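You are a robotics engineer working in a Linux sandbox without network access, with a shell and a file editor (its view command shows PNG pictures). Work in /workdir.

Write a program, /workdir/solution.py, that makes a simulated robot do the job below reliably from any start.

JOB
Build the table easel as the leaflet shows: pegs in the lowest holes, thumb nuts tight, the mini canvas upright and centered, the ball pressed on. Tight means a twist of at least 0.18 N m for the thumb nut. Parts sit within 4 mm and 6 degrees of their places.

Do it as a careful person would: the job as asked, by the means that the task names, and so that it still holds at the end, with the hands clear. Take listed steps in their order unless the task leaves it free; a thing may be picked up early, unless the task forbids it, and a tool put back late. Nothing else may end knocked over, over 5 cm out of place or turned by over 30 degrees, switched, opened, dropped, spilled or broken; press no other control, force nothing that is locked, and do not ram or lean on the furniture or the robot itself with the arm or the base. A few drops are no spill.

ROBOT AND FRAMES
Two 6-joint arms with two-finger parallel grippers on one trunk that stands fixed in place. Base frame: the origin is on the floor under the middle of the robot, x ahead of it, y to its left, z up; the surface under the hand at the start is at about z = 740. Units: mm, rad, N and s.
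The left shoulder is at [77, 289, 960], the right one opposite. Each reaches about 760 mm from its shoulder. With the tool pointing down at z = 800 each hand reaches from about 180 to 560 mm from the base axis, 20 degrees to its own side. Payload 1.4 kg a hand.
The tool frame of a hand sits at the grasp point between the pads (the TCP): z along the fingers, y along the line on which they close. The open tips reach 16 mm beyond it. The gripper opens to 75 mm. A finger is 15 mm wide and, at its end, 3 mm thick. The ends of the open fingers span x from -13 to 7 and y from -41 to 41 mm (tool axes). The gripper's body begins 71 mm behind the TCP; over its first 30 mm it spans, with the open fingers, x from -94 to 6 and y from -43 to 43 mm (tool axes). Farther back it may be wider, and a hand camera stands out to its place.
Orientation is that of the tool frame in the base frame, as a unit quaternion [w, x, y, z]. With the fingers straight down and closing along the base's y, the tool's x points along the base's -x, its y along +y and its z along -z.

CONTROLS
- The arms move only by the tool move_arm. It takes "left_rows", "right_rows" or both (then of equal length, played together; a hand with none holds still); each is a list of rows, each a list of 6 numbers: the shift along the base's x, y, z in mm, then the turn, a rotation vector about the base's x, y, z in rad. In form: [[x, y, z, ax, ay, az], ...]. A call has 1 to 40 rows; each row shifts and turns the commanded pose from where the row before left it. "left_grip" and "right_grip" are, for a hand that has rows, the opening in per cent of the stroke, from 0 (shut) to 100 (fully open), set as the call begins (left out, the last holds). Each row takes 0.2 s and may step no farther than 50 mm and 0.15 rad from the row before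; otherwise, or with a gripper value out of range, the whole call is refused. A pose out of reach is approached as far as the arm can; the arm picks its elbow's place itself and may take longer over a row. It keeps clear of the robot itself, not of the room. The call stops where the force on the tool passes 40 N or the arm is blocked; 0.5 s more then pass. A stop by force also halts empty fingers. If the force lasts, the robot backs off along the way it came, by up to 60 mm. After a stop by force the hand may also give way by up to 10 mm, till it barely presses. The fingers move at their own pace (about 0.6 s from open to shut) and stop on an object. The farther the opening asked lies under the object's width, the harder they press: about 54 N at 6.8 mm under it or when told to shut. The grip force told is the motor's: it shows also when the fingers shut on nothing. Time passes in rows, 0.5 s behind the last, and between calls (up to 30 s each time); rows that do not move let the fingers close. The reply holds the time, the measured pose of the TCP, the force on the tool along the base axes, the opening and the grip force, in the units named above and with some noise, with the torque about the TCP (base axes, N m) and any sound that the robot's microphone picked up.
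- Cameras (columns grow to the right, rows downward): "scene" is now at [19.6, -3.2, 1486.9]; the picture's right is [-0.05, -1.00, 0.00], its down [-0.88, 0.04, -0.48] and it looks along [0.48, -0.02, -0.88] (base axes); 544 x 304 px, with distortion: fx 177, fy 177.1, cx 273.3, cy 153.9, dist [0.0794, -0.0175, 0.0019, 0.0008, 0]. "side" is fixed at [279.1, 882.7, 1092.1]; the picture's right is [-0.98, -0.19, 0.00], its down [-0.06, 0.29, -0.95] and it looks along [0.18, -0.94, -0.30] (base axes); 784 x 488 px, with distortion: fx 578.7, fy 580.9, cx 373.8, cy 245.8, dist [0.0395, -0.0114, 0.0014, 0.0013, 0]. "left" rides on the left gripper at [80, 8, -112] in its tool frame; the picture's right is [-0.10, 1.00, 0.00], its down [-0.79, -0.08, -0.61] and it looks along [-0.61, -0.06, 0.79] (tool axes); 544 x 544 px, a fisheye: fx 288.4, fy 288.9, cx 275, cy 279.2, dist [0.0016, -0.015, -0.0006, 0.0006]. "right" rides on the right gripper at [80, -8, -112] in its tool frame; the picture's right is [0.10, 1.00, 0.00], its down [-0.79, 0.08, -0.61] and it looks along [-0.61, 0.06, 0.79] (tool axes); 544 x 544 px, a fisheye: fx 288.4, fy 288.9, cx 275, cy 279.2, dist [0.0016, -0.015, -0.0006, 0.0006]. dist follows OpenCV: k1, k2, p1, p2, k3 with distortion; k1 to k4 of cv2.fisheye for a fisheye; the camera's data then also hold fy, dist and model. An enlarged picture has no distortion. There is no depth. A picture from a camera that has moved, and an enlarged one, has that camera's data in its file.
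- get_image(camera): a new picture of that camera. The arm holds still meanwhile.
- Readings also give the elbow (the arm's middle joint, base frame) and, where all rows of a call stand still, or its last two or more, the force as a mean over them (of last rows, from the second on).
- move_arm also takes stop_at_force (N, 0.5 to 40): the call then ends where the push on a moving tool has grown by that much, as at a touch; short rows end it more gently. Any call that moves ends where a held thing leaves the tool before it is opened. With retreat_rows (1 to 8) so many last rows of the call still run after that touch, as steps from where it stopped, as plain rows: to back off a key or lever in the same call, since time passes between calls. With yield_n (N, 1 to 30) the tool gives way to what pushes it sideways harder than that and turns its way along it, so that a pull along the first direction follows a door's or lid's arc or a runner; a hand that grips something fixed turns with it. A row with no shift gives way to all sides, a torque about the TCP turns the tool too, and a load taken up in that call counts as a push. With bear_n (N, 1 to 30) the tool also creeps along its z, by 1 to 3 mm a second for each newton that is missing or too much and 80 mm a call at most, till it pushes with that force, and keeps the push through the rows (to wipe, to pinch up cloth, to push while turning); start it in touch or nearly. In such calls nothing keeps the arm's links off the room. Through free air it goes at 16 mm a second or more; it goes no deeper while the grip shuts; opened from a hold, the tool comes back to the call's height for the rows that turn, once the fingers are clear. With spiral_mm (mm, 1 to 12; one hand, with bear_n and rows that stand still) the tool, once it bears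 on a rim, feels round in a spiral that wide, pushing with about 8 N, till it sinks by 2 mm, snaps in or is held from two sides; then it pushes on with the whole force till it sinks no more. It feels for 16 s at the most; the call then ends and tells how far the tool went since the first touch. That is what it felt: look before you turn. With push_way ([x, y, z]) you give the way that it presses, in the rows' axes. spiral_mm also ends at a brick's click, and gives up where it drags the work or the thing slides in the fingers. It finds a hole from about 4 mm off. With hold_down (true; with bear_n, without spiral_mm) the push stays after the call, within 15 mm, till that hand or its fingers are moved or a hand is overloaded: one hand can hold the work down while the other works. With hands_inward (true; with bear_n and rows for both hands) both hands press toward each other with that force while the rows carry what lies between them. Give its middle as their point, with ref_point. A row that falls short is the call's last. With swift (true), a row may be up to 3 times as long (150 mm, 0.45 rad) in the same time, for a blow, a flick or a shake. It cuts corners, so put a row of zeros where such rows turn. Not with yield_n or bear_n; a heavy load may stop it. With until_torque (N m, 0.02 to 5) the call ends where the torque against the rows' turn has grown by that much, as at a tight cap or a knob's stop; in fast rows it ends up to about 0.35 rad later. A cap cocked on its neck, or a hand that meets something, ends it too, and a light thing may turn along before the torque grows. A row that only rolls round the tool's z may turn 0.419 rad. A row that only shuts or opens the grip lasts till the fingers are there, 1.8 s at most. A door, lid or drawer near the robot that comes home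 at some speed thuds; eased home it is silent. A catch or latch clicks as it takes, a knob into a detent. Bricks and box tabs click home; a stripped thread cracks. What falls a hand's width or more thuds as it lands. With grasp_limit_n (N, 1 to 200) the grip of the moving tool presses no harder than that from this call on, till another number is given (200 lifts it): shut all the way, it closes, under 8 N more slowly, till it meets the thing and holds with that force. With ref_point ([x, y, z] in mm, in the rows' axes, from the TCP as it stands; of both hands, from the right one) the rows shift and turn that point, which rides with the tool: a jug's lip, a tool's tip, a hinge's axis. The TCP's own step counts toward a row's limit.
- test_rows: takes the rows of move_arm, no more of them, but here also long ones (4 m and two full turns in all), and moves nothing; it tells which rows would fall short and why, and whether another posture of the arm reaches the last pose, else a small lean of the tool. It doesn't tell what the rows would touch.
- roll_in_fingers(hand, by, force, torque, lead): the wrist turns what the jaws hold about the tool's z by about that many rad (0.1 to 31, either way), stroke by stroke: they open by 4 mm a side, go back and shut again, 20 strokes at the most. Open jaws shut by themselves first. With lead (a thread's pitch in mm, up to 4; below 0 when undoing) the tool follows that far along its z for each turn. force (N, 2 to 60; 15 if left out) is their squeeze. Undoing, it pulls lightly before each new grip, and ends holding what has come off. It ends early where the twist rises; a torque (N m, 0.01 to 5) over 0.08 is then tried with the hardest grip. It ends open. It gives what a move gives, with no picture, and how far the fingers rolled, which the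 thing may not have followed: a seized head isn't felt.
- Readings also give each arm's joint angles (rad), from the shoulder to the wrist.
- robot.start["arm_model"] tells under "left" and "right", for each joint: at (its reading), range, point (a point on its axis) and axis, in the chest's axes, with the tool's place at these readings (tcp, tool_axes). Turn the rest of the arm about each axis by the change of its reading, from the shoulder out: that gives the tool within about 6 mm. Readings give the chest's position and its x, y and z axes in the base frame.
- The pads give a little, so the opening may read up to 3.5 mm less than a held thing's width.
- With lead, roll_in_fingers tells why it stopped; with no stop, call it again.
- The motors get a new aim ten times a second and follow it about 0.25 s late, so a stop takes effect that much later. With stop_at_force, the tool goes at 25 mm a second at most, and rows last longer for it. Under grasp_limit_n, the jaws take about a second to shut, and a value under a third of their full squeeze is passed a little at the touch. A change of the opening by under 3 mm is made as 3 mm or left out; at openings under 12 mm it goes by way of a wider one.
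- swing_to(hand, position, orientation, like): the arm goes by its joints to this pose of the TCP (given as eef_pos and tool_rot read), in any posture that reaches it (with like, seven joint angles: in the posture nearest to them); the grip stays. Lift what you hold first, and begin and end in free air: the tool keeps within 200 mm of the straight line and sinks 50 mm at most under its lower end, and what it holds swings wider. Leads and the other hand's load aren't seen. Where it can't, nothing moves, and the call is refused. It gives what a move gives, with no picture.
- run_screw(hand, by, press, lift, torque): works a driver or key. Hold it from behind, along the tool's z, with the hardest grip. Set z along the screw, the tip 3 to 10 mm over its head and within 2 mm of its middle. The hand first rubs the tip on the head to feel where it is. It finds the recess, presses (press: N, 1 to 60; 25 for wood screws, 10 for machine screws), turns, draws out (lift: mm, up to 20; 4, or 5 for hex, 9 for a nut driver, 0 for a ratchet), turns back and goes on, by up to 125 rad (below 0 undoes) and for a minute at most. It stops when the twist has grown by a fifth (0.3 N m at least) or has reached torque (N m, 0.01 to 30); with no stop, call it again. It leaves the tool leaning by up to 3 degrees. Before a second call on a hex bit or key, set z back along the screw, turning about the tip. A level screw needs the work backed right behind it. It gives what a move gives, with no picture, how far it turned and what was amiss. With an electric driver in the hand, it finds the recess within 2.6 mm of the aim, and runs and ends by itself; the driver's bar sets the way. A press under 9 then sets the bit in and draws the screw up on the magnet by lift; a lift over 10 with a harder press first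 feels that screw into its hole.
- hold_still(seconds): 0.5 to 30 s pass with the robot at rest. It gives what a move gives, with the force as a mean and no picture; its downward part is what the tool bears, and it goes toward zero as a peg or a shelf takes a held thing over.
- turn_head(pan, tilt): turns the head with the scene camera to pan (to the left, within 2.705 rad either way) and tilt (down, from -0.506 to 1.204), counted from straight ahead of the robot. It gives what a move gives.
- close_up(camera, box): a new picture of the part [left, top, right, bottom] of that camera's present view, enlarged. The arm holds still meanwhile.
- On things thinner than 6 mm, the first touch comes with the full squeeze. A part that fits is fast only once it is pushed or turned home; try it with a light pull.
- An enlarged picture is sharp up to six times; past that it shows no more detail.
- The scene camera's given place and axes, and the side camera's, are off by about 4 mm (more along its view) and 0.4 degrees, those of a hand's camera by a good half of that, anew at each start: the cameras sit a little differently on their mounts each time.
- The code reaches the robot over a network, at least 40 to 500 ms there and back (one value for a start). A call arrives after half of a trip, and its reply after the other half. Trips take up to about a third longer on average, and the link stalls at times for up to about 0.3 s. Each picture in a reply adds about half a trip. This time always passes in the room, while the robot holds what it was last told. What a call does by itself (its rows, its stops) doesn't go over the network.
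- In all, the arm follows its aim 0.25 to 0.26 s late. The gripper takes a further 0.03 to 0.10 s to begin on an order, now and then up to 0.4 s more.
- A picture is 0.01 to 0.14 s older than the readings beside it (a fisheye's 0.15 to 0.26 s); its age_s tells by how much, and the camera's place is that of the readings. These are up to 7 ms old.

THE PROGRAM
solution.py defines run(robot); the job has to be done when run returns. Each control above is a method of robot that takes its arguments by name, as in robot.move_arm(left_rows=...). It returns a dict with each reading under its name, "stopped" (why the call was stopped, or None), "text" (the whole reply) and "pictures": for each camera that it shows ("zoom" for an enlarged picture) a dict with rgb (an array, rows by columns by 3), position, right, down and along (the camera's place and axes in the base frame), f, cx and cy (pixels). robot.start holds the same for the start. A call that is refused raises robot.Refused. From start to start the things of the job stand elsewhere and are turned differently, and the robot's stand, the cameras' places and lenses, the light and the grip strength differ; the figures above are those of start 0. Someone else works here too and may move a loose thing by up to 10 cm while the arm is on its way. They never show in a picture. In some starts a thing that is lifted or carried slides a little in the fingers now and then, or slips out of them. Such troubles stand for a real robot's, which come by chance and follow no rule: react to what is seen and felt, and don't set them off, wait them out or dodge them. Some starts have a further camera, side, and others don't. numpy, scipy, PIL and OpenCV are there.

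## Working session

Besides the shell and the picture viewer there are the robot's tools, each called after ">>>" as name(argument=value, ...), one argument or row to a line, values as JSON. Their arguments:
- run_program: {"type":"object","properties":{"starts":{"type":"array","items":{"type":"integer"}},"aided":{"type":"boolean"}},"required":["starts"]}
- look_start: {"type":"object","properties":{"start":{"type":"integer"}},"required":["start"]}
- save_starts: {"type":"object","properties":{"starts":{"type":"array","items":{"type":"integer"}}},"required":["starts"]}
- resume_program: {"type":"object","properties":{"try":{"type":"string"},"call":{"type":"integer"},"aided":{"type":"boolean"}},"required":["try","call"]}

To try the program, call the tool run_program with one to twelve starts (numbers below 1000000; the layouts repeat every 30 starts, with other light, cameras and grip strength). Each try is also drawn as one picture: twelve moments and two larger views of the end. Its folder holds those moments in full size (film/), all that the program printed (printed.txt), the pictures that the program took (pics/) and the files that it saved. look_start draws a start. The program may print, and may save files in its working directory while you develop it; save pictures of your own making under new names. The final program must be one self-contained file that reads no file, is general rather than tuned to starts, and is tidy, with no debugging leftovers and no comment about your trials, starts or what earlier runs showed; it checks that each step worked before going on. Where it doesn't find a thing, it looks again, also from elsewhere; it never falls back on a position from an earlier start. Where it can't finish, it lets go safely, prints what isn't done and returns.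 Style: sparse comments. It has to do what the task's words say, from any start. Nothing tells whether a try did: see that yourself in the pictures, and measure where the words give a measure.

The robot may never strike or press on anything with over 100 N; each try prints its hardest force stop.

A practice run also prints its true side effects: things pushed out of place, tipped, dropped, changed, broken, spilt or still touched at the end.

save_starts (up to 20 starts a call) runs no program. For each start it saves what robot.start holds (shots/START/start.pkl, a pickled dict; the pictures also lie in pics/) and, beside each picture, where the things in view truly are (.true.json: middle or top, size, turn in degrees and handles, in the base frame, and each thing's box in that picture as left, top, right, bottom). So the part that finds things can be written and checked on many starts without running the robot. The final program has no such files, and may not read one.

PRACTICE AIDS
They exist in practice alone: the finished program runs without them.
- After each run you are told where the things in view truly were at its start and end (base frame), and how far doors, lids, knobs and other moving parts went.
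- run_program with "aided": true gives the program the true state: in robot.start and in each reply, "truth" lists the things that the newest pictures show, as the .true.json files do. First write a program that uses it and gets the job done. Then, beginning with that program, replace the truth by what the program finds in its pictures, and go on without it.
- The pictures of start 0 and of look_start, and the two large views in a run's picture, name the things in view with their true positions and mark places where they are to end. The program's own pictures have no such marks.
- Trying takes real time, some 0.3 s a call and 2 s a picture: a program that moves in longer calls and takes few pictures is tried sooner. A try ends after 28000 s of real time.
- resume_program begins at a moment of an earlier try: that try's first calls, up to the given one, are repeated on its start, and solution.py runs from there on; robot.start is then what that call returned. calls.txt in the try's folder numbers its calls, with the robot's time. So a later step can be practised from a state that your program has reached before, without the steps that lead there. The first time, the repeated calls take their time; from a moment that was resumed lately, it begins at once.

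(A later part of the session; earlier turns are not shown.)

View /workdir/runs/063_start118/film.png

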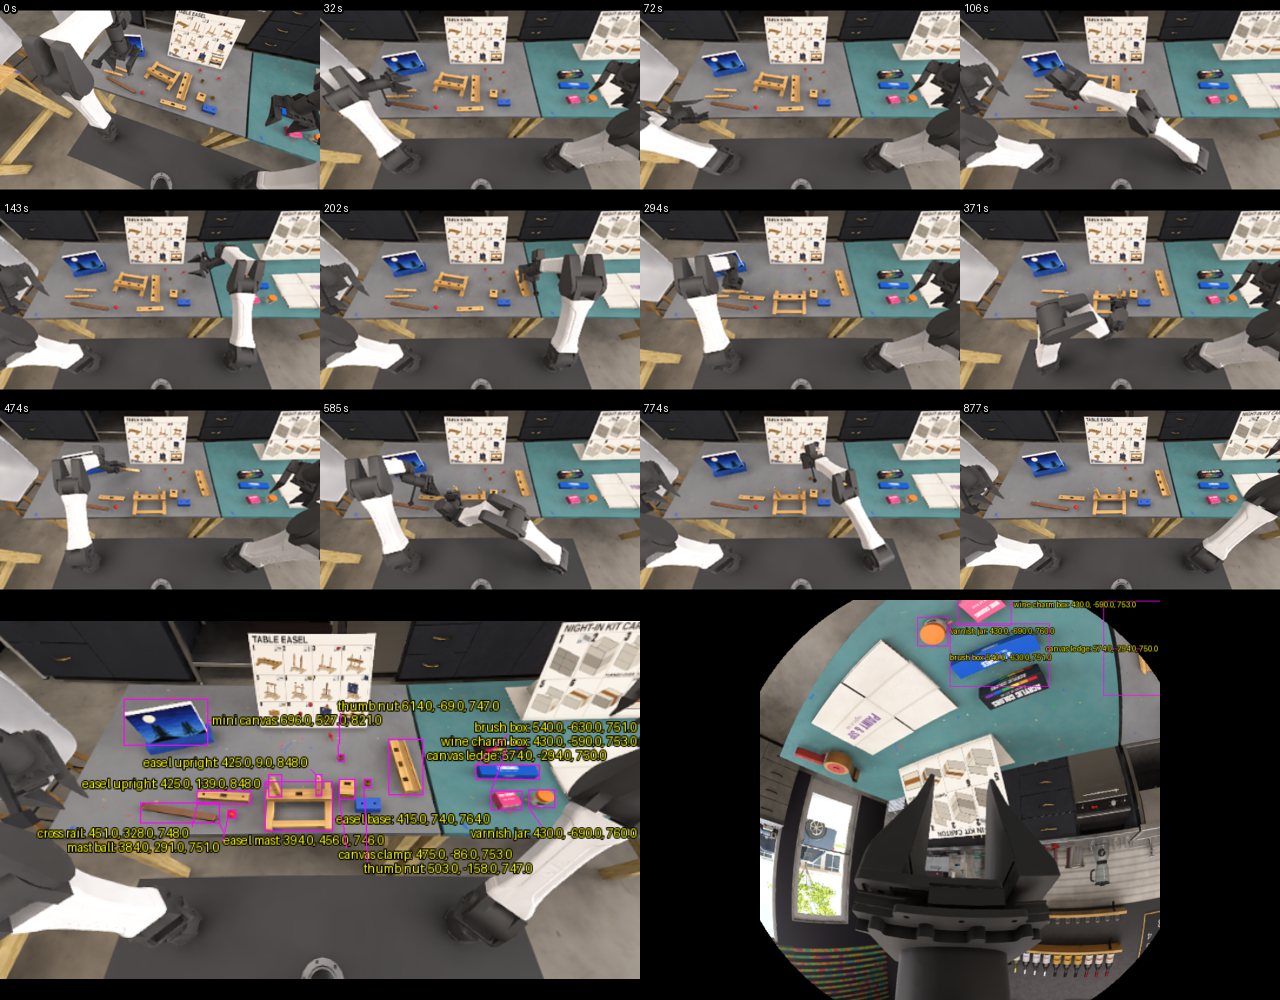

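```bash
cd /workdir; cat src/b_kin.py src/g_arm.py src/h_plan.py
```

```text
# ---------------------------------------------------------------- arm kinematics

UPPER, FORE, FORE_BEND, WRIST, HAND, CRANK = 264.0, 252.24, 0.2402, 74.0, 166.4, 44.0
Q_LOW = np.array([-2.583, -1.535, 0.035, -1.535, 0.035, -2.059])
Q_HIGH = np.array([3.019, 2.059, 3.054, 1.535, 3.106, 2.059])
SIDE = {"left": 1.0, "right": -1.0}


def chain(hand, q):
    """Joint points, joint axes and tool pose for six joint angles (or a stack of them)."""
    s = SIDE[hand]
    q = np.moveaxis(np.asarray(q, float), -1, 0)[..., None]
    out = np.cos(q[0]) * EX - s * np.sin(q[0]) * EY
    n = s * np.sin(q[0]) * EX + np.cos(q[0]) * EY

    def way(a):
        return np.sin(a) * out + np.cos(a) * EZ

    root = 0 * out + (60.0, 300.0 * s, 960.0)
    shoulder = root + 20 * out
    elbow = shoulder + UPPER * way(q[1])
    knuckle = elbow + FORE * way(q[1] + q[2] - FORE_BEND)
    pitch, tilt, roll = q[1] + q[2] + q[3], s * (q[4] - math.pi / 2), -s * q[5]
    d, a = way(pitch), way(pitch - math.pi / 2)
    wrist = knuckle + WRIST * d
    z, y0 = np.cos(tilt) * d + np.sin(tilt) * n, np.cos(tilt) * n - np.sin(tilt) * d
    x, y = np.sin(roll) * y0 - np.cos(roll) * a, np.cos(roll) * y0 + np.sin(roll) * a
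    tool = np.zeros(out.shape[:-1] + (4, 4))
    tool[..., :3, :] = np.stack([x, y, z, wrist + HAND * z + CRANK * x], -1)
    tool[..., 3, 3] = 1
    points = np.stack([root, shoulder, elbow, knuckle, wrist, wrist], -2)
    return points, np.stack([0 * out - s * EZ, n, n, n, s * a, -s * z], -2), tool


def joints_for(hand, T, offset=0.0):
    """Elbow-up joint angles for a tool pose (or a stack), and the room (rad) left to the nearest limit."""
    s = SIDE[hand]
    x, z = T[..., :3, 0], T[..., :3, 2]
    w = T[..., :3, 3] - HAND * z - CRANK * x - (60.0, 300.0 * s, 960.0)
    az = np.arctan2(w[..., 1], w[..., 0])

    def in_arm_plane(v):
        return (v[..., 0] * np.cos(az) + v[..., 1] * np.sin(az), v[..., 1] * np.cos(az) - v[..., 0] * np.sin(az),
                v[..., 2])

    (z_out, z_side, z_up), (x_out, x_side, x_up) = in_arm_plane(z), in_arm_plane(x)
    tilt, pitch = np.arcsin(np.clip(z_side, -1, 1)), np.arctan2(z_out, z_up) % (2 * math.pi)
    sin, cos = np.sin(pitch), np.cos(pitch)
    r, h = np.hypot(w[..., 0], w[..., 1]) - 20 - WRIST * sin, w[..., 2] - WRIST * cos
    span = np.hypot(r, h)
    bend = np.arccos(np.clip((span ** 2 - UPPER ** 2 - FORE ** 2) / (2 * UPPER * FORE), -1, 1))
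    q2 = np.arctan2(r, h) - np.arctan2(FORE * np.sin(bend), UPPER + FORE * np.cos(bend))
    q3 = bend + FORE_BEND
    roll = np.arctan2(np.cos(tilt) * x_side - z_side * (sin * x_out + cos * x_up), cos * x_out - sin * x_up)
    q = np.stack([-s * az, q2, q3, pitch - q2 - q3, math.pi / 2 + s * tilt, -s * roll], -1)
    room = np.minimum(q - offset - Q_LOW, Q_HIGH - q + offset).min(-1)
    return q, np.minimum(room, (UPPER + FORE - span) / 100)


# ---------------------------------------------------------------- an arm and the errors of its readings

# Shift and turn of the arm's foot and of its tool, joint offsets, and joint sag per N m.
ERROR_MEAN = np.r_[np.zeros(18), np.array([0, 0.03, 0.02, 0.33, 1.1, 0]) * DEG]
ERROR_SPREAD = np.r_[(12, 6, 6, 1, 1.5, 1.5) * MM_DEG, (1.3, 1.3, 1.3, 0.3, 0.3, 1) * MM_DEG,
                     np.array([1.3, 1, 0.7, 4.5, 1.3, 1.3, 0, 0.03, 0.04, 0.12, 0.25, 0]) * DEG]
SCATTER = np.diag(((0.6, 0.6, 0.6, 0.12, 0.12, 0.15) * MM_DEG) ** 2)
BACKLASH = 0.11 * DEG
LINK_WEIGHTS = np.array([14.4, 9.6, 4.6, 3.9, 6.9])
PARKED = np.array([-0.7, 0, 1.5, 1.4, 1.57, 0])
STILL = [0.0] * 6
OCTAHEDRON = np.vstack([np.eye(3), -np.eye(3)])


def weight_torques(hand, q):
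    P, A, T = chain(hand, q)
    centres = np.concatenate([(P[..., 1:4, :] + P[..., 2:5, :]) / 2, P[..., 4:5, :], apply(T, [(-40, 0, -80)])], -2)
    carried = np.triu(np.ones((6, 5)), -1) * LINK_WEIGHTS
    lever = (carried @ centres - carried.sum(1)[:, None] * P) / 1000
    return lever[..., 0] * A[..., 1] - lever[..., 1] * A[..., 0]


class Arm:
    """Moves one arm in true coordinates; its error model is learnt from what its camera sees."""

    def __init__(self, robot, hand):
        self.robot, self.hand = robot, hand
        self.slack, self.q_read = 0.0, np.delete(robot.start[hand + "_joint angles"], 2)
        self.tool, self.held = Node(np.eye(4)), None
        self.fingers, self.body = Node(np.eye(4), self.tool), Node(np.eye(4), self.tool, HAND_BODY)
        self.forget()
        self.take(robot.start)
        self.aim, self.aim_votes = self.read, 5
        self.full_view = View(robot.start["pictures"][hand])
        self.lens = Node(inv(self.read) @ self.full_view.T, self.tool, play=[2, 2, 3.3, 0.25, 0.25, 0.25])
        self.full_view.node = self.lens

    def forget(self):
        self.x, self.cov, self.sightings = np.zeros(24), np.eye(24), []
        self.foot, self.tip, self.offset, self.sag = self._unpack(self.x)
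        self.bias, self.bias_at = np.zeros(6), np.zeros(6)
        self._locate()

    def _unpack(self, x):
        p, root = ERROR_MEAN + ERROR_SPREAD * x, shift(60, 300 * SIDE[self.hand], 960)
        return root @ pose(p[:3], rot(p[3:6])) @ inv(root), pose(p[6:9], rot(p[9:12])), p[12:18], p[18:]

    def model(self, q_read, x):
        foot, tip, offset, sag = self._unpack(x)
        return foot @ chain(self.hand, q_read + offset + sag * weight_torques(self.hand, q_read))[2] @ tip

    def slopes(self, q_read):
        T = self.model(q_read, self.x)
        return np.stack([gap_between(T, self.model(q_read, self.x + 1e-3 * e)) * 1e3 for e in np.eye(24)], -1)

    def links(self, q):
        P, A, T = chain(self.hand, q)
        return apply(self.foot, P), A @ self.foot[:3, :3].T, self.foot @ T @ self.tip

    def joints(self, T):
        """True joint angles for true tool poses, and the room left to the limits."""
        return joints_for(self.hand, inv(self.foot) @ T @ inv(self.tip), self.offset)

    def _bias(self, q):
        return self.bias * math.exp(-((q - self.bias_at) ** 2).sum() / 0.5)

    def _locate(self):
        self.q = self.q_read + self.offset + self.sag * weight_torques(self.hand, self.q_read)
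        self.q[0] += self.slack
        self.T = stepped(self.links(self.q)[2], self._bias(self.q))
        self.tool.put(self.T)

    def take(self, reply):
        self.read = from_reading(reply[self.hand + "_eef_pos"], reply[self.hand + "_tool_rot"])
        q, told = joints_for(self.hand, self.read)[0], np.delete(reply[self.hand + "_joint angles"], 2)
        q = q if np.abs(q - told).max() < 0.2 else told
        self.slack = float(np.clip(self.slack - (q[0] - self.q_read[0]), -BACKLASH, BACKLASH))
        self.q_read = q
        self._locate()
        self.gap = reply[self.hand + "_finger_gap"]
        self.stopped = reply["stopped"] or ("out of reach" if "out of reach" in reply["text"] else None)
        self.force = np.array(reply.get(self.hand + "_mean force", reply[self.hand + "_wrist_force"]))
        self.fingers.shape = finger_shape(self.gap)
        return reply

    def snap(self, points=None):
        """A picture from the hand, enlarged around the given points; the tool is left loose for fitting."""
        box = points is not None and self.full_view.box_around(apply(inv(self.lens.world()), points))
        if box:
            view = View(self.robot.close_up(camera=self.hand, box=box)["pictures"]["zoom"])
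        else:
            view = View(self.robot.get_image(camera=self.hand)["pictures"][self.hand])
        view.node = self.lens
        self.loosen()
        return view

    def loosen(self):
        J, own = self.slopes(self._q_taut()), np.kron(np.eye(2), self.T[:3, :3].T)
        self.tool.put(self.T, play=own @ np.linalg.cholesky(J @ self.cov @ J.T + 2 * SCATTER))

    def _q_taut(self):
        return self.q_read + self.slack * np.eye(6)[0]

    def learn(self, fit, lasting=True):
        """Takes over the tool pose found by a fit, and refines the error model with it."""
        T, tool = self.tool.world(), self.tool
        if lasting:
            inverse = np.linalg.inv(fit.own_cov(tool))
            spread = np.linalg.inv(inverse - 0.98 * np.eye(6))
            play = np.kron(np.eye(2), tool.T[:3, :3]) @ tool.play
            weight = np.linalg.inv(np.linalg.cholesky(play @ spread @ play.T + SCATTER))
            self.sightings.append((self._q_taut(), stepped(tool.T, play @ spread @ inverse @ tool.x), weight))
            self._refit()
        self.bias = np.zeros(6)
        self._locate()
        self.bias, self.bias_at = gap_between(self.T, T), self.q
        self._locate()

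    def _refit(self):
        q, seen, weight = (np.array(v) for v in zip(*self.sightings))
        for _ in range(3):
            r = (weight @ gap_between(self.model(q, self.x), seen)[..., None])[..., 0]
            trust = 1 / np.sqrt(1 + (r ** 2).sum(1) / 30)
            trust[-1] = max(trust[-1], len(q) < 4)
            J, r = (weight @ self.slopes(q) * trust[:, None, None]).reshape(-1, 24), (r * trust[:, None]).ravel()
            self.cov = np.linalg.inv(J.T @ J + np.eye(24))
            self.x = self.x + self.cov @ (J.T @ r - self.x)
        self.foot, self.tip, self.offset, self.sag = self._unpack(self.x)

    def _rows(self, qs):
        q_read = qs - self.offset - self.sag * weight_torques(self.hand, qs - self.offset)
        slack, last = self.slack, self.q[0]
        for q, row in zip(qs, q_read):
            slack, last = float(np.clip(slack - 2 * (q[0] - last), -BACKLASH, BACKLASH)), q[0]
            row[0] -= slack
        poses = np.concatenate([self.aim[None], chain(self.hand, q_read)[2]])
        rows = []
        for d in gap_between(poses[:-1], poses[1:]):
            n = int(max(norm(d[:3]) / 45, norm(d[3:]) / 0.14)) + 1
            rows += [list(d / n)] * n
        return rows

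    def play(self, rows, gap=None, trust=0.15, pushing=None, **options):
        """Runs rows and tracks where the command brings the arm to rest.

        trust is the weight of the last reading, which tells nothing along a direction of pushing.
        """
        if gap is not None:
            options[self.hand + "_grip"] = float(np.clip(gap / 0.75, 0, 100))
        for i in range(0, len(rows), 40):
            reply = self.take(self.robot.move_arm(**{self.hand + "_rows": rows[i:i + 40]}, **options))
            if self.stopped or "bear_n" in options:
                self.lose_aim()
                return reply
            for row in rows[i:i + 40]:
                self.aim = stepped(self.aim, np.array(row))
        if trust and np.any(rows):
            self.aim_votes += 1
            d = gap_between(self.aim, self.read)
            if pushing is not None:
                d[:3] -= (d[:3] @ pushing) * pushing
            self.aim = stepped(self.aim, d * max(trust, 1 / self.aim_votes))
        return reply

    def lose_aim(self):
        self.aim, self.aim_votes = self.read, 0

    def follow(self, corners, gap=None):
        qs, last = [], self.q
        for q in corners:
            n = int(np.abs(q - last).max() / 0.07) + 2
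            ease = np.linspace(0, 1, n + 1)[1:]
            qs += [last + (q - last) * (0.5 * t + 0.5 * t * t * (3 - 2 * t)) for t in ease] + [q]
            last = q
        return self.play(self._rows(np.array(qs)) + [STILL], gap)

    def trace(self, poses, rest=2, wait=0, **options):
        """Moves through true tool poses, with rows of standing still before and after."""
        poses = np.array([stepped(P, -self._bias(q)) for P, q in zip(poses, self.joints(poses)[0])])
        q = self.joints(poses)[0]
        if "stop_at_force" in options:
            # The straighter the elbow, the larger the force that the joints' friction passes for.
            friction = 4 / math.sin(max(0.21, q[:, 2].min() - FORE_BEND) / 2)
            options["stop_at_force"] = max(options["stop_at_force"], friction)
        return self.play([STILL] * wait + self._rows(q) + [STILL] * rest, **options)

    def slide(self, T, step=12.0, rest=2, **options):
        d = gap_between(self.T, T)
        return self.trace(line(self.T, T, int(max(norm(d[:3]), 300 * norm(d[3:])) / step) + 1)[1:], rest, **options)

    def set_gap(self, gap, **options):
        return self.play([STILL] * 4, gap, **options)


# ---------------------------------------------------------------- room to move

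FAR = 45.0
PLATFORM = Node(np.eye(4), shape=Shape(BLACK).box((-100, 170), (-440, 440), (790, 860))
                .box((-80, 40), (-50, 50), (860, 1600)).done())
LIMB_RADII = np.r_[np.full(6, 55.0), np.linspace(52, 42, 7), 38, 38]
BULK_POINTS = np.array([(-44, 0, -130), (-44, 0, -70), (-10, 0, -15), (88, 0, -117), (35, 0, -122)], float)
BULK_RADII = np.array([45.0, 72, 52, 26, 22])


def limb_balls(arm, P, A):
    upper, fore = np.linspace(0, 1, 7)[:6, None], np.linspace(0, 1, 7)[:, None]
    return np.concatenate([P[:, 1:2] * (1 - upper) + P[:, 2:3] * upper, P[:, 2:3] * (1 - fore) + P[:, 3:4] * fore,
                           P[:, 4:5], P[:, 4:5] + 60 * SIDE[arm.hand] * A[:, 4:5]], 1)


def ball_gaps(a, ra, b, rb):
    return (norm(a[:, :, None] - b[:, None], axis=-1) - ra[:, None] - rb).min((1, 2))


def cloud_gaps(points, radii, T, bodies):
    """The least distance between the bodies and a cloud of balls carried along the poses T."""
    best, middle = np.full(len(T), FAR), (points.min(0) + points.max(0)) / 2
    size, centres = (norm(points - middle, axis=1) + radii).max(), apply(T, [middle])[:, 0]
    for body in bodies:
        back, shape = inv(body.world()), body.shape
        c = apply(back, centres)
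        near = np.flatnonzero(norm(np.maximum(0, np.maximum(shape.low - c, c - shape.high)), axis=1) < size + FAR)
        for k in batches(len(near), 100000 // len(points)):
            own = apply(back @ T[near[k]], points)
            boxed = np.maximum(shape.low - own, own - shape.high)
            boxed = np.maximum(np.maximum(boxed[..., 0], boxed[..., 1]), boxed[..., 2]) - radii
            i, j = np.nonzero(boxed < FAR)
            if i.size:
                exact = np.maximum(shape.distance(own[i, j]) - radii[j], boxed[i, j])
                np.minimum.at(best, near[k[i]], exact)
    return best


def table_gaps(points, radii, T):
    return (T[:, 2, :3] @ points.T - radii).min(1) + T[:, 2, 3] - TABLE


def hand_gaps(T, gap, bodies, tip_grace=0.0):
    points = HAND_POINTS + np.outer(HAND_SLIDE * gap, EY)
    best = cloud_gaps(points, HAND_RADII, T, bodies)
    return np.minimum(best, table_gaps(points, HAND_RADII - tip_grace * (points[:, 2] > -12), T))


def part_gaps(kind, T, bodies, table=True):
    points = CLOUDS[kind]
    best = cloud_gaps(points, np.zeros(len(points)), T, bodies)
    return np.minimum(best, table_gaps(points, 0, T)) if table else best


class Space:
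    """What one arm has to keep clear of, as it is now or with the given opening and load."""

    def __init__(self, arm, other, bodies, gap, load=None, other_q=None):
        self.arm, self.gap, self.load = arm, gap, load
        self.bodies = [b for b in bodies if b is not arm.held] + [PLATFORM]
        self.other = None
        if other is not None:
            P, A, T = other.links(other.q[None] if other_q is None else other_q)
            self.other = np.concatenate([limb_balls(other, P, A), apply(T, BULK_POINTS)], 1).reshape(1, -1, 3)
            self.other_radii = np.tile(np.r_[LIMB_RADII, BULK_RADII], len(T)) + 15

    def limbs(self, q):
        P, A, T = self.arm.links(q)
        balls, bulk = limb_balls(self.arm, P, A), apply(T, BULK_POINTS)
        best = np.minimum((balls[..., 2] - LIMB_RADII).min(1) - TABLE,
                          ball_gaps(bulk, BULK_RADII, balls[:, :10], LIMB_RADII[:10]))
        # Close to the arm's first axis, the wrist can't be steered by poses.
        best = np.minimum(best, ((P[:, 4] - P[:, 0]) * (P[:, 1] - P[:, 0])).sum(1) / 20 - 70)
        for body in self.bodies:
            own = apply(inv(body.world()), balls[:, 3:])
            boxed = norm(np.maximum(0, np.maximum(body.shape.low - own, own - body.shape.high)), axis=-1)
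            if (boxed - LIMB_RADII[3:]).min() < FAR:
                exact = np.maximum(body.shape.distance(own.reshape(-1, 3)).reshape(boxed.shape), boxed)
                best = np.minimum(best, (exact - LIMB_RADII[3:]).min(1))
        if self.other is not None:
            best = np.minimum(best, ball_gaps(np.concatenate([balls, bulk], 1), np.r_[LIMB_RADII, BULK_RADII],
                                              self.other, self.other_radii))
        if self.load is not None:
            points = apply(T @ self.load[1], CLOUDS[self.load[0]][::6])
            best = np.minimum(best, ball_gaps(points, np.zeros(points.shape[1]), balls[:, :13], LIMB_RADII[:13]))
            if self.other is not None:
                best = np.minimum(best, ball_gaps(points, np.zeros(points.shape[1]), self.other, self.other_radii))
        return best

    def gaps(self, q):
        T = self.arm.links(q)[2]
        best = np.minimum(self.limbs(q), hand_gaps(T, self.gap, self.bodies))
        if self.load is not None:
            best = np.minimum(best, part_gaps(self.load[0], T @ self.load[1], self.bodies))
        return best

    def route(self, goal, margin=25.0, effort=400):
        """Corners of a joint path to the goal; the margin shrinks only near its two ends."""
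        ends = np.array([self.arm.q, goal])
        spare = self.gaps(ends) - 1.5

        def free(a, b):
            q = a + (b - a) * np.linspace(0, 1, int(np.abs(b - a).max() / 0.03) + 2)[1:, None]
            need = np.minimum(margin, (spare + 70 * norm(q[:, None] - ends, axis=-1)).min(1))
            return all((self.gaps(q[k::4]) >= need[k::4]).all() for k in (2, 0, 1, 3) if k < len(q))

        if free(*ends):
            return [goal]
        rng = np.random.default_rng(0)
        low, high = Q_LOW + self.arm.offset + 0.08, Q_HIGH + self.arm.offset - 0.08
        low[2] = 0.55
        trees = [[(ends[0], None)], [(ends[1], None)]]
        for i in range(effort):
            side = i % 2
            aim = ends[0] + rng.uniform() * (goal - ends[0]) + rng.normal(size=6) * rng.uniform(0.15, 0.9)
            aim[1] -= 0.25 * rng.uniform()
            aim = np.clip(aim, low, high)
            twig = min(trees[side], key=lambda t: norm(t[0] - aim))
            aim = twig[0] + (aim - twig[0]) * min(1.0, rng.uniform(0.3, 1.5) / norm(aim - twig[0]))
            if not free(twig[0], aim):
                continue
            trees[side].append((aim, twig))
            meet = min(trees[1 - side], key=lambda t: norm(t[0] - aim))
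            if free(aim, meet[0]):
                halves = [[], []]
                for half, twig in ((halves[side], trees[side][-1]), (halves[1 - side], meet)):
                    while twig is not None:
                        half.append(twig[0])
                        twig = twig[1]
                corners, path = halves[0][::-1] + halves[1], [0]
                while path[-1] < len(corners) - 1:
                    at = path[-1]
                    path.append(next(j for j in range(len(corners) - 1, at, -1)
                                     if j == at + 1 or free(corners[at], corners[j])))
                return [corners[j] for j in path[1:]]
        return None
```

```bash
cd /workdir; cat src/k_handle.py
```

```text
# ---------------------------------------------------------------- taking and putting down

NEVER = 1e3
HOVER = 50.0


def strain(value, ample, least):
    """A cost that grows as a margin shrinks from ample to least."""
    return np.where(value < least, NEVER, 4 * (np.maximum(0, ample - value) / (ample - least)) ** 2)


def skew_of(coming, shut):
    return np.arccos(np.clip((coming[..., :3, 1] * shut[..., :3, 1]).sum(-1), -1, 1))


def opening(coming, shut, width):
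    return np.minimum(75.0, width + 15 + 8 * np.round(5 * skew_of(coming, shut)))


def holds(arm):
    return abs(arm.gap + 1 - arm.held.width) < 3.5


class Plan:
    def __init__(self, cost, arm, coming, shut, width, goal):
        self.cost, self.arm, self.coming, self.shut, self.width, self.goal = cost, arm, coming, shut, width, goal
        self.gap = float(opening(coming, shut, width))


class Handler(Surveyor):
    def reach_cost(self, arm, T):
        """The cost of runs of tool poses (last axis but two) for the arm's joints."""
        q, room = arm.joints(T)
        jump = np.abs(np.diff(q, axis=-2)).max((-1, -2)) > 0.9
        return strain(room.min(-1), 0.25, 0.03) + NEVER * jump

    def room_cost(self, arm, T, gaps, bodies, least=1):
        """The cost of runs of tool poses for what they pass close to."""
        cost = np.zeros(len(T))
        for gap in np.unique(gaps):
            runs = T[gaps == gap]
            flat = runs.reshape(-1, 4, 4)
            clear = np.minimum(hand_gaps(flat, gap, bodies + [PLATFORM], 5),
                               Space(arm, None, bodies, gap).limbs(arm.joints(flat)[0]) + 4)
            cost[gaps == gap] = strain(clear.reshape(len(runs), -1).min(1), 7, least)
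        return cost

    def approach(self, T):
        """Tool poses on the way down to grips T."""
        away = -0.6 * T[..., :3, 2] + 0.4 * EZ
        return np.stack([moved(T, away * s) for s in (0, 20, HOVER)], -3)

    def pick_costs(self, arm, thing, coming, gaps, cost, bodies=None):
        """What grips cost for taking a part; those that can't beat the best found count as impossible."""
        T, found = thing.world(), np.full(len(cost), NEVER)
        runs = self.approach(T @ coming)
        cost = cost + self.reach_cost(arm, runs)
        for failed in self.failed_grips:
            d = gap_between(failed, runs[:, 0])
            cost += 5 * ((norm(d[:, :3], axis=1) < 25) & (norm(d[:, 3:], axis=1) < 0.4))
        bodies = [t for t in bodies or self.things if t is not thing] + self.fixtures
        order = np.argsort(cost)[:(cost < NEVER).sum()]
        for k in np.split(order, range(120, len(order), 120)):
            if not k.size or found.min() < cost[k[0]] + 1:
                break
            found[k] = cost[k] + self.room_cost(arm, runs[k], gaps[k], bodies)
            wide = gaps[k].min() if thing.kind == "base" else 75
            found[k] += strain(hand_gaps(runs[k, 0], wide, [Node(T, shape=thing.shape)], NEVER), 4, 0)
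            for step, beyond in ((1, 20), (2, HOVER)):
                sight_line = np.linspace(arm.lens.T[:3, 3], beyond * EZ, 16)
                found[k] += 7 * (cloud_gaps(sight_line, np.zeros(16), runs[k, step], bodies + [PLATFORM]) < 2)
        return found

    def taking_cost(self, thing, bodies=None):
        coming, shut, width, dislike = grips_for(thing, True)
        return min(self.pick_costs(arm, thing, coming, opening(coming, shut, width), dislike, bodies).min()
                   for arm in self.arms)

    def spots(self, thing, T=None):
        """Free places on the table and how cramped they are, with the part lying as it does now or as at T."""
        T = thing.world() if T is None else T
        T = moved(T, -apply(T, thing.shape.centre) * (1, 1, 0))
        bodies = [t for t in self.things if t is not thing] + self.fixtures + self.reserved
        spots, clear = np.zeros((0, 4, 4)), np.zeros(0)
        for _ in range(12):
            places = self.rng.uniform((self.edge + 30, -450, 0), (600, 560, 2 * math.pi), (600, 3))
            more = np.array([shift(x, y) @ turn(EZ, a) @ T for x, y, a in places])
            covered = apply(more, CLOUDS[thing.kind][::4])
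            border = np.c_[covered[..., :2].min(1) - (self.edge, self.ends[0]), self.ends[1] - covered[..., 1].max(1)]
            more = more[border.min(1) > (70 if thing.kind in ("peg", "ball") else 10)]
            gaps = part_gaps(thing.kind, more, bodies, table=False)
            spots, clear = np.concatenate([spots, more[gaps > 10]]), np.r_[clear, gaps[gaps > 10]]
            if len(spots) > 200:
                break
        if not len(spots):
            raise Trouble(f"there is no room to put the {thing.kind} down")
        return spots, strain(clear, FAR, 10) / 2

    def look_at(self, arm, thing, reach, either_way=False):
        """Finds a lying part exactly; with either_way it may also lie end for end."""
        T, centre = thing.world(), middle(thing)
        view = arm.snap(centre + (thing.shape.radius + reach + 8) * OCTAHEDRON)
        rivals = [T, shift(*centre) @ turn(EZ, math.pi) @ shift(*-centre) @ T][:1 + either_way]
        likeness = []
        for rival in rivals + [None]:
            if rival is None:
                best = int(np.argmax(likeness))
                if best == len(rivals) - 1:
                    break
            arm.loosen()
            start = rivals[best] if rival is None else rival
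            thing.put(start, play=lying_play(start, reach / 3, reach * 15 / thing.shape.radius + 1))
            self.fit([view], [thing], reach, 2)
            fit = self.fit([view], [thing], 4, 2)
            likeness.append(fit.likeness(thing) + 0.02 * (rival is T))
        log("look", thing.kind, round(fit.quality(thing), 2), np.round(likeness, 2), thing.play @ thing.x / MM_DEG, arm.tool.play @ arm.tool.x / MM_DEG)
        if fit.quality(thing) < 0.55:
            show(fit, [view])
            thing.put(T).doubted = True
            raise Trouble(f"the {thing.kind} isn't where it was")
        fit.keep(thing)
        arm.learn(fit)
        if best:
            raise Trouble(f"the {thing.kind} lies the other way round")

    def find_hold(self, arm):
        """Finds how the part sits in the fingers, and tells whether it could be made out."""
        thing, before, found = arm.held, arm.held.local(), []
        if arm.gap < 2:
            raise Trouble(f"the {thing.kind} has slipped from the fingers")
        if not holds(arm):
            return False
        view = arm.snap(apply(arm.T, (10, 0, 10) + min(thing.shape.radius + 25, 110) * OCTAHEDRON))
        arm.tool.loosen()
        for slip in (2, 7, 16):
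            self.hold(arm, before, slip)
            self.fit([view], [thing], 3 * slip, 2)
            quality = self.fit([view], [thing], 3, 2).quality(thing)
            log("hold", thing.kind, round(quality, 2), thing.play @ thing.x / MM_DEG, arm.gap)
            if quality > 0.53:
                found.append((quality - 0.005 * slip, thing.local()))
            if quality > 0.7:
                break
        thing.put(max(found, key=lambda f: f[0], default=(0, before))[1], arm.tool)
        return bool(found)

    def check_hold(self, arm):
        if not self.find_hold(arm):
            raise Trouble(f"the {arm.held.kind} isn't in the fingers as it should be")

    def hold(self, arm, seen, slip=2.0, lengthwise=0.0):
        """Hangs the held part on the tool near where it was seen: it may slide between the pads but hardly tip."""
        thing, pad = arm.held, shift(z=PAD)
        slid = gap_between(pad, seen @ thing.grip @ pad) * (1, 0, 1, 0, 1, 0)
        shut = thing.grip @ pad @ inv(stepped(pad, slid))
        play = np.kron(np.eye(2), shut[:3, :3]) * (slip, 0.4, slip, 1.2, 1.5 * slip, 1.2) * MM_DEG
        play = np.c_[play, lengthwise * np.eye(6)[0]]
        thing.put(inv(shut), arm.tool).loosen(play, apply(shut, (0, 0, PAD))).start_at(seen)

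    def pick(self, thing, plan):
        arm = plan.arm
        self.park(self.other(arm))
        self.failed_grips.append(thing.world() @ plan.coming)
        self.go(arm, arm.joints(self.approach(thing.world() @ plan.coming)[-1])[0], plan.gap)
        self.look_at(arm, thing, 14, thing.kind in ("mast", "upright", "ledge", "clamp", "peg"))
        arm.slide(self.approach(thing.world() @ plan.coming)[1], trust=0.4)
        self.look_at(arm, thing, 5)
        arm.slide(thing.world() @ plan.coming, 6, stop_at_force=14)
        log("at grip", gap_between(thing.world() @ plan.coming, arm.T) / MM_DEG, arm.stopped, arm.force)
        if norm(gap_between(thing.world() @ plan.coming, arm.T)[:3]) > 7:
            raise Trouble(f"the fingers don't get down to the {thing.kind}")
        thing.taken_from = thing.world()
        if thing.kind == "canvas":
            self.unrack(thing, plan)
        else:
            self.close_on(thing, plan)
            arm.slide(moved(arm.T, 22 * EZ), 8)
        if self.find_hold(arm):
            self.failed_grips.pop()

    def close_on(self, thing, plan):
        arm = plan.arm
        arm.set_gap(0)
        log("shut", arm.gap, plan.width, arm.force)
        if abs(arm.gap + 1 - plan.width) > 3.5:
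            arm.set_gap(plan.gap)
            raise Trouble(f"the fingers missed the {thing.kind}")
        arm.held, thing.grip, thing.width = thing.put(inv(plan.shut), arm.tool), plan.shut, plan.width

    def unrack(self, thing, plan):
        """Tips the canvas flat between the pads, and draws it near enough to lift it straight out of its holder."""
        def first_in_reach(poses, rise):
            runs = np.array([[P @ shift(z=z) @ plan.shut for z in (0, rise)] for P in poses])
            return poses[np.minimum(arm.joints(runs)[1].min(1), 0.1).argmax()]

        arm, T, far = plan.arm, thing.world(), np.sign(plan.coming[1, 2].round(2))
        holder, edge = self.of_kind("holder")[0], shift(0, -35 * far, -6)
        tipped = first_in_reach([T @ edge @ turn(EX, far * a * DEG) @ inv(edge) for a in range(30)], 0)
        drawn = first_in_reach([T @ shift(y=-far * s) for s in range(0, 160, 4)], 42)
        log("UNRACK", far, gap_between(T, tipped) / MM_DEG, gap_between(T, drawn)[:3])
        arm.slide(tipped @ plan.shut, 6)
        self.close_on(thing, plan)
        if self.holder_home is None:
            self.holder_home = holder.world()
        holder.put(drawn @ inv(T) @ holder.world())
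        for step in (shift(0, -6 * far, 2), shift(z=2), shift(z=42)):
            arm.slide(drawn @ step @ plan.shut, 6, trust=0)

    def lane(self):
        """The strip of table over which the canvas may have to be drawn."""
        T = self.of_kind("holder")[0].world()
        y = min(apply(inv(T), self.shoulders()), key=norm)[1]
        return Node(T, shape=Shape(GREY).box((-118, 118), (0, np.sign(y) * max(45, abs(y) - 475)), (0, 60)).done())

    def restore_holder(self):
        """Pushes the canvas holder back to where it stood, with the tips of the open fingers."""
        if self.holder_home is None:
            return
        holder, home = self.of_kind("holder")[0], self.holder_home
        for _ in range(3):
            if holder.world()[:3, 0] @ home[:3, 0] < 0:
                holder.put(holder.world() @ turn(EZ, math.pi))
            d = gap_between(holder.world(), home)
            log("HOLDER", d / MM_DEG)
            if norm(d[:2]) < 22 and abs(d[5]) < 15 * DEG:
                return
            way = np.sign(d[:3] @ home[:3, 1]) * EY
            tips = np.array([frame(-41 * way + 14 * EZ, rot(np.cross(way, EZ) * a * DEG) @ -EZ, k * EX) @ shift(z=-16)
                             for a in (20, 30, 40, 48) for k in (-1, 1)])
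            above = shift(*(40 * EZ - 15 * way))
            stops = (holder.world() @ above, *line(holder.world() @ shift(*-12 * way), home, 3))
            runs = np.stack([T @ tips for T in stops], 1)
            bodies = [t for t in self.things if t is not holder] + self.fixtures
            costs = [self.reach_cost(arm, runs) + self.room_cost(arm, runs, np.full(len(runs), 70), bodies)
                     + strain(hand_gaps(runs[:, 1], 70, [holder]), 14, 3) for arm in self.arms]
            a, g = np.unravel_index(np.argmin(costs), np.shape(costs))
            arm = self.arms[a]
            if costs[a][g] >= NEVER:
                break
            self.park(self.other(arm))
            self.go(arm, arm.joints(runs[g, 0])[0], 70)
            self.look_at(arm, holder, 25)
            arm.slide(holder.world() @ shift(*-12 * way) @ tips[g], 8)
            arm.slide(home @ tips[g], 6, stop_at_force=18)
            holder.put(arm.T @ inv(tips[g]) @ shift(*-way * 2))
            holder.put(shift(*holder.T[:2, 3], TABLE) @ turn(EZ, yaw_of(holder.T)))
            arm.slide(holder.world() @ above @ tips[g], 8)
            self.look_at(arm, holder, 15)
        raise Trouble("the canvas holder isn't back in its place")

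    def shoulders(self):
        return np.array([arm.links(arm.q)[0][0] for arm in self.arms])

    def distance(self, points):
        """How far points on the table are from the nearer arm."""
        return norm((points[..., None, :] - self.shoulders())[..., :2], axis=-1).min(-1)

    def drag_plan(self, thing):
        """Hooks shut fingertips over a part's far edge; the plan's goal is a free shift that brings the part near."""
        T, cloud = thing.world(), apply(thing.world(), CLOUDS[thing.kind])
        top = cloud[cloud[:, 2] > cloud[:, 2].max() - 1].mean(0)
        rolls = thing.kind == "peg" and abs(T[2, 2]) < 0.5
        ways = [k * T[:3, 2] for k in (-1, 1)] if rolls else [rot(EZ * a * 15 * DEG) @ EX for a in range(24)]
        shifts = np.array([unit(way * (1, 1, 0)) * length for way in ways for length in (30, 50, 75)])
        bodies = [t for t in self.things if t is not thing] + self.fixtures
        clear = np.array([part_gaps(thing.kind, line(T, moved(T, d), 5), bodies, False) for d in shifts])
        clear = np.minimum(clear[:, -1], clear.min(1) + np.maximum(0, 8 - clear[:, 0]))
        cost, plans = self.distance(top + shifts) / 10 + strain(clear, 25, 5), []
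        for arm, shoulder in zip(self.arms, self.shoulders()):
            for out in (rot(EZ * a * DEG) @ unit((top - shoulder) * (1, 1, 0)) for a in (-25, -12, 0, 12, 25)):
                probes = top - 2.5 * EZ + np.outer(np.arange(130), out)
                edge = np.flatnonzero(thing.shape.distance(apply(inv(T), probes)) < 0).max(initial=0)
                hooks = np.array([frame(top + (edge + 8) * out, math.tan(p * DEG) * out - EZ, k * EZ) @ shift(z=-16)
                                  for p in (35, 43, 50, 55) for k in (-1, 1)])
                aligned = cost + 6 * shifts @ out / norm(shifts, axis=1)
                for d, c in sorted(zip(shifts, aligned), key=lambda s: s[1])[:4]:
                    runs = np.stack([moved(hooks, s) for s in (40 * EZ, -7 * EZ, d / 2 - 7 * EZ, d - 7 * EZ)], 1)
                    total = (c + self.reach_cost(arm, runs) + self.room_cost(arm, runs, np.zeros(len(runs)), bodies)
                             + 4 * hooks[:, 2, 2] + self.rng.uniform(0, 0.5, len(runs)))
                    hook = inv(T) @ hooks[total.argmin()]
                    plans.append(Plan(total.min(), arm, hook, hook, 0, d))
        return min(plans, key=lambda p: p.cost)

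    def drag(self, thing, plan):
        arm, hook = plan.arm, moved(thing.world() @ plan.shut, -middle(thing))
        log("DRAG", thing.kind, arm.hand, middle(thing), hook[:3, 3], hook[:3, 2], plan.goal, plan.cost)
        self.park(self.other(arm))
        self.go(arm, arm.joints(moved(hook, middle(thing) + 40 * EZ))[0], 0)
        self.look_at(arm, thing, 14)
        arm.slide(moved(hook, middle(thing) + 15 * EZ), trust=0.4)
        self.look_at(arm, thing, 5)
        low = moved(hook, middle(thing) - 12 * EZ)
        corners = (arm.T, low, moved(low, plan.goal), moved(low, plan.goal + 50 * EZ))
        arm.trace(np.concatenate([line(a, b, 12)[1:] for a, b in zip(corners, corners[1:])]), trust=0, stop_at_force=25)
        log("dragged", arm.stopped, arm.force)
        thing.put(moved(thing.world(), plan.goal)).doubted = True
        self.mistrust(thing)
        if arm.stopped:
            raise Trouble(f"the {thing.kind} can't be dragged")

    def withdraw(self, arm):
        """Backs the hand out in a straight line, as far as it takes to have room."""
        space, steps, best = self.space(arm), np.arange(0, 161, 8.0), (-NEVER, None)
        ways = [-arm.T[:3, 2], EZ, EZ - arm.T[:3, 2], *(self.rng.normal(size=(24, 3)) - arm.T[:3, 2])]
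        for i, way in enumerate(map(unit, ways)):
            if i > 2 and best[0] > 12:
                break
            run = np.array([moved(arm.T, way * s) for s in steps])
            q, room = arm.joints(run)
            clear = space.gaps(q)
            fine = np.cumprod((room > 0.02) & (clear > min(2, clear[0] - 1))).astype(bool)
            merit = np.where(fine, np.minimum(clear, 22) - steps / 40 + np.minimum(steps, 32) / 8, -NEVER)
            best = max(best, (merit.max(), run[merit.argmax()]), key=lambda b: b[0])
        if best[1] is not None:
            arm.slide(best[1], 8)

    def let_go(self, arm, parent=None, push=np.zeros(3)):
        """Takes the strain off the arm, but for a push, and opens in two steps so that nothing is sent rolling."""
        thing, T, width = arm.held, arm.held.world(), arm.gap
        arm.slide(moved(arm.T, push), rest=0, trust=0)
        for more in (5, 13):
            arm.set_gap(min(75, width + more))
        arm.held = None
        return thing.put(T if parent is None else inv(parent.world()) @ T, parent)

    def mistrust(self, thing):
        thing.fallen = True
        self.dropped.add(thing.kind)

    def put_down(self, arm, T):
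        thing = arm.held
        self.go(arm, arm.joints(moved(T, 25 * EZ) @ inv(thing.local()))[0])
        if self.find_hold(arm):
            arm.slide(moved(T, 6 * EZ) @ inv(thing.local()), rest=0, trust=0.4)
        else:
            self.mistrust(thing)
        arm.slide(moved(T, -1 * EZ) @ inv(thing.local()), 3, stop_at_force=12, trust=0)
        log("put", arm.stopped, arm.force, gap_between(T, thing.world()) / MM_DEG)
        self.let_go(arm).put(T, play=lying_play(T, 3, 3))
        self.withdraw(arm)

    def transfer_plan(self, thing, spots, spot_costs):
        """The best grip that takes a part from where it lies to one of the spots."""
        grips = grips_for(thing, True)
        usable = clears_table(spots[0] @ grips[1]) & (np.abs((spots[0] @ grips[1])[:, 2, 1]) < 0.31)
        if not usable.any():
            return None
        coming, shut, width, dislike = (values[usable] for values in grips)
        bodies, plans = [t for t in self.things if t is not thing] + self.fixtures, []
        for arm in self.arms:
            runs = self.approach(spots[:, None] @ shut)
            there = self.reach_cost(arm, runs) + spot_costs[:, None]
            at_best = self.pick_costs(arm, thing, coming, opening(coming, shut, width), dislike + there.min(0))
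            total = at_best - there.min(0) + there
            s, g = np.unravel_index(np.argsort(total, axis=None)[:150], total.shape)
            s, g = s[total[s, g] < NEVER / 2], g[total[s, g] < NEVER / 2]
            cost = total[s, g] + self.room_cost(arm, runs[s, g], np.minimum(75, width[g] + 13), bodies)
            plans += [Plan(c, arm, coming[j], shut[j], width[j], spots[i]) for c, i, j in zip(cost, s, g) if c < NEVER]
        return min(plans, key=lambda p: p.cost, default=None)

    def seat_costs(self, arm, seat, thing, shut, width, beam, least=1):
        """For each grip, the cost of the best of the seat's poses, and that pose."""
        runs, grip, which = seat.runs(shut, width)
        cost = self.reach_cost(arm, beam @ runs)
        k = cost < NEVER
        bodies = [t for t in self.things if t is not thing] + self.fixtures
        cost[k] += self.room_cost(arm, beam @ runs[k], np.minimum(75, width[grip[k]] + 10), bodies, least)
        return cost[which].min(1), seat.poses[cost[which].argmin(1)]
```

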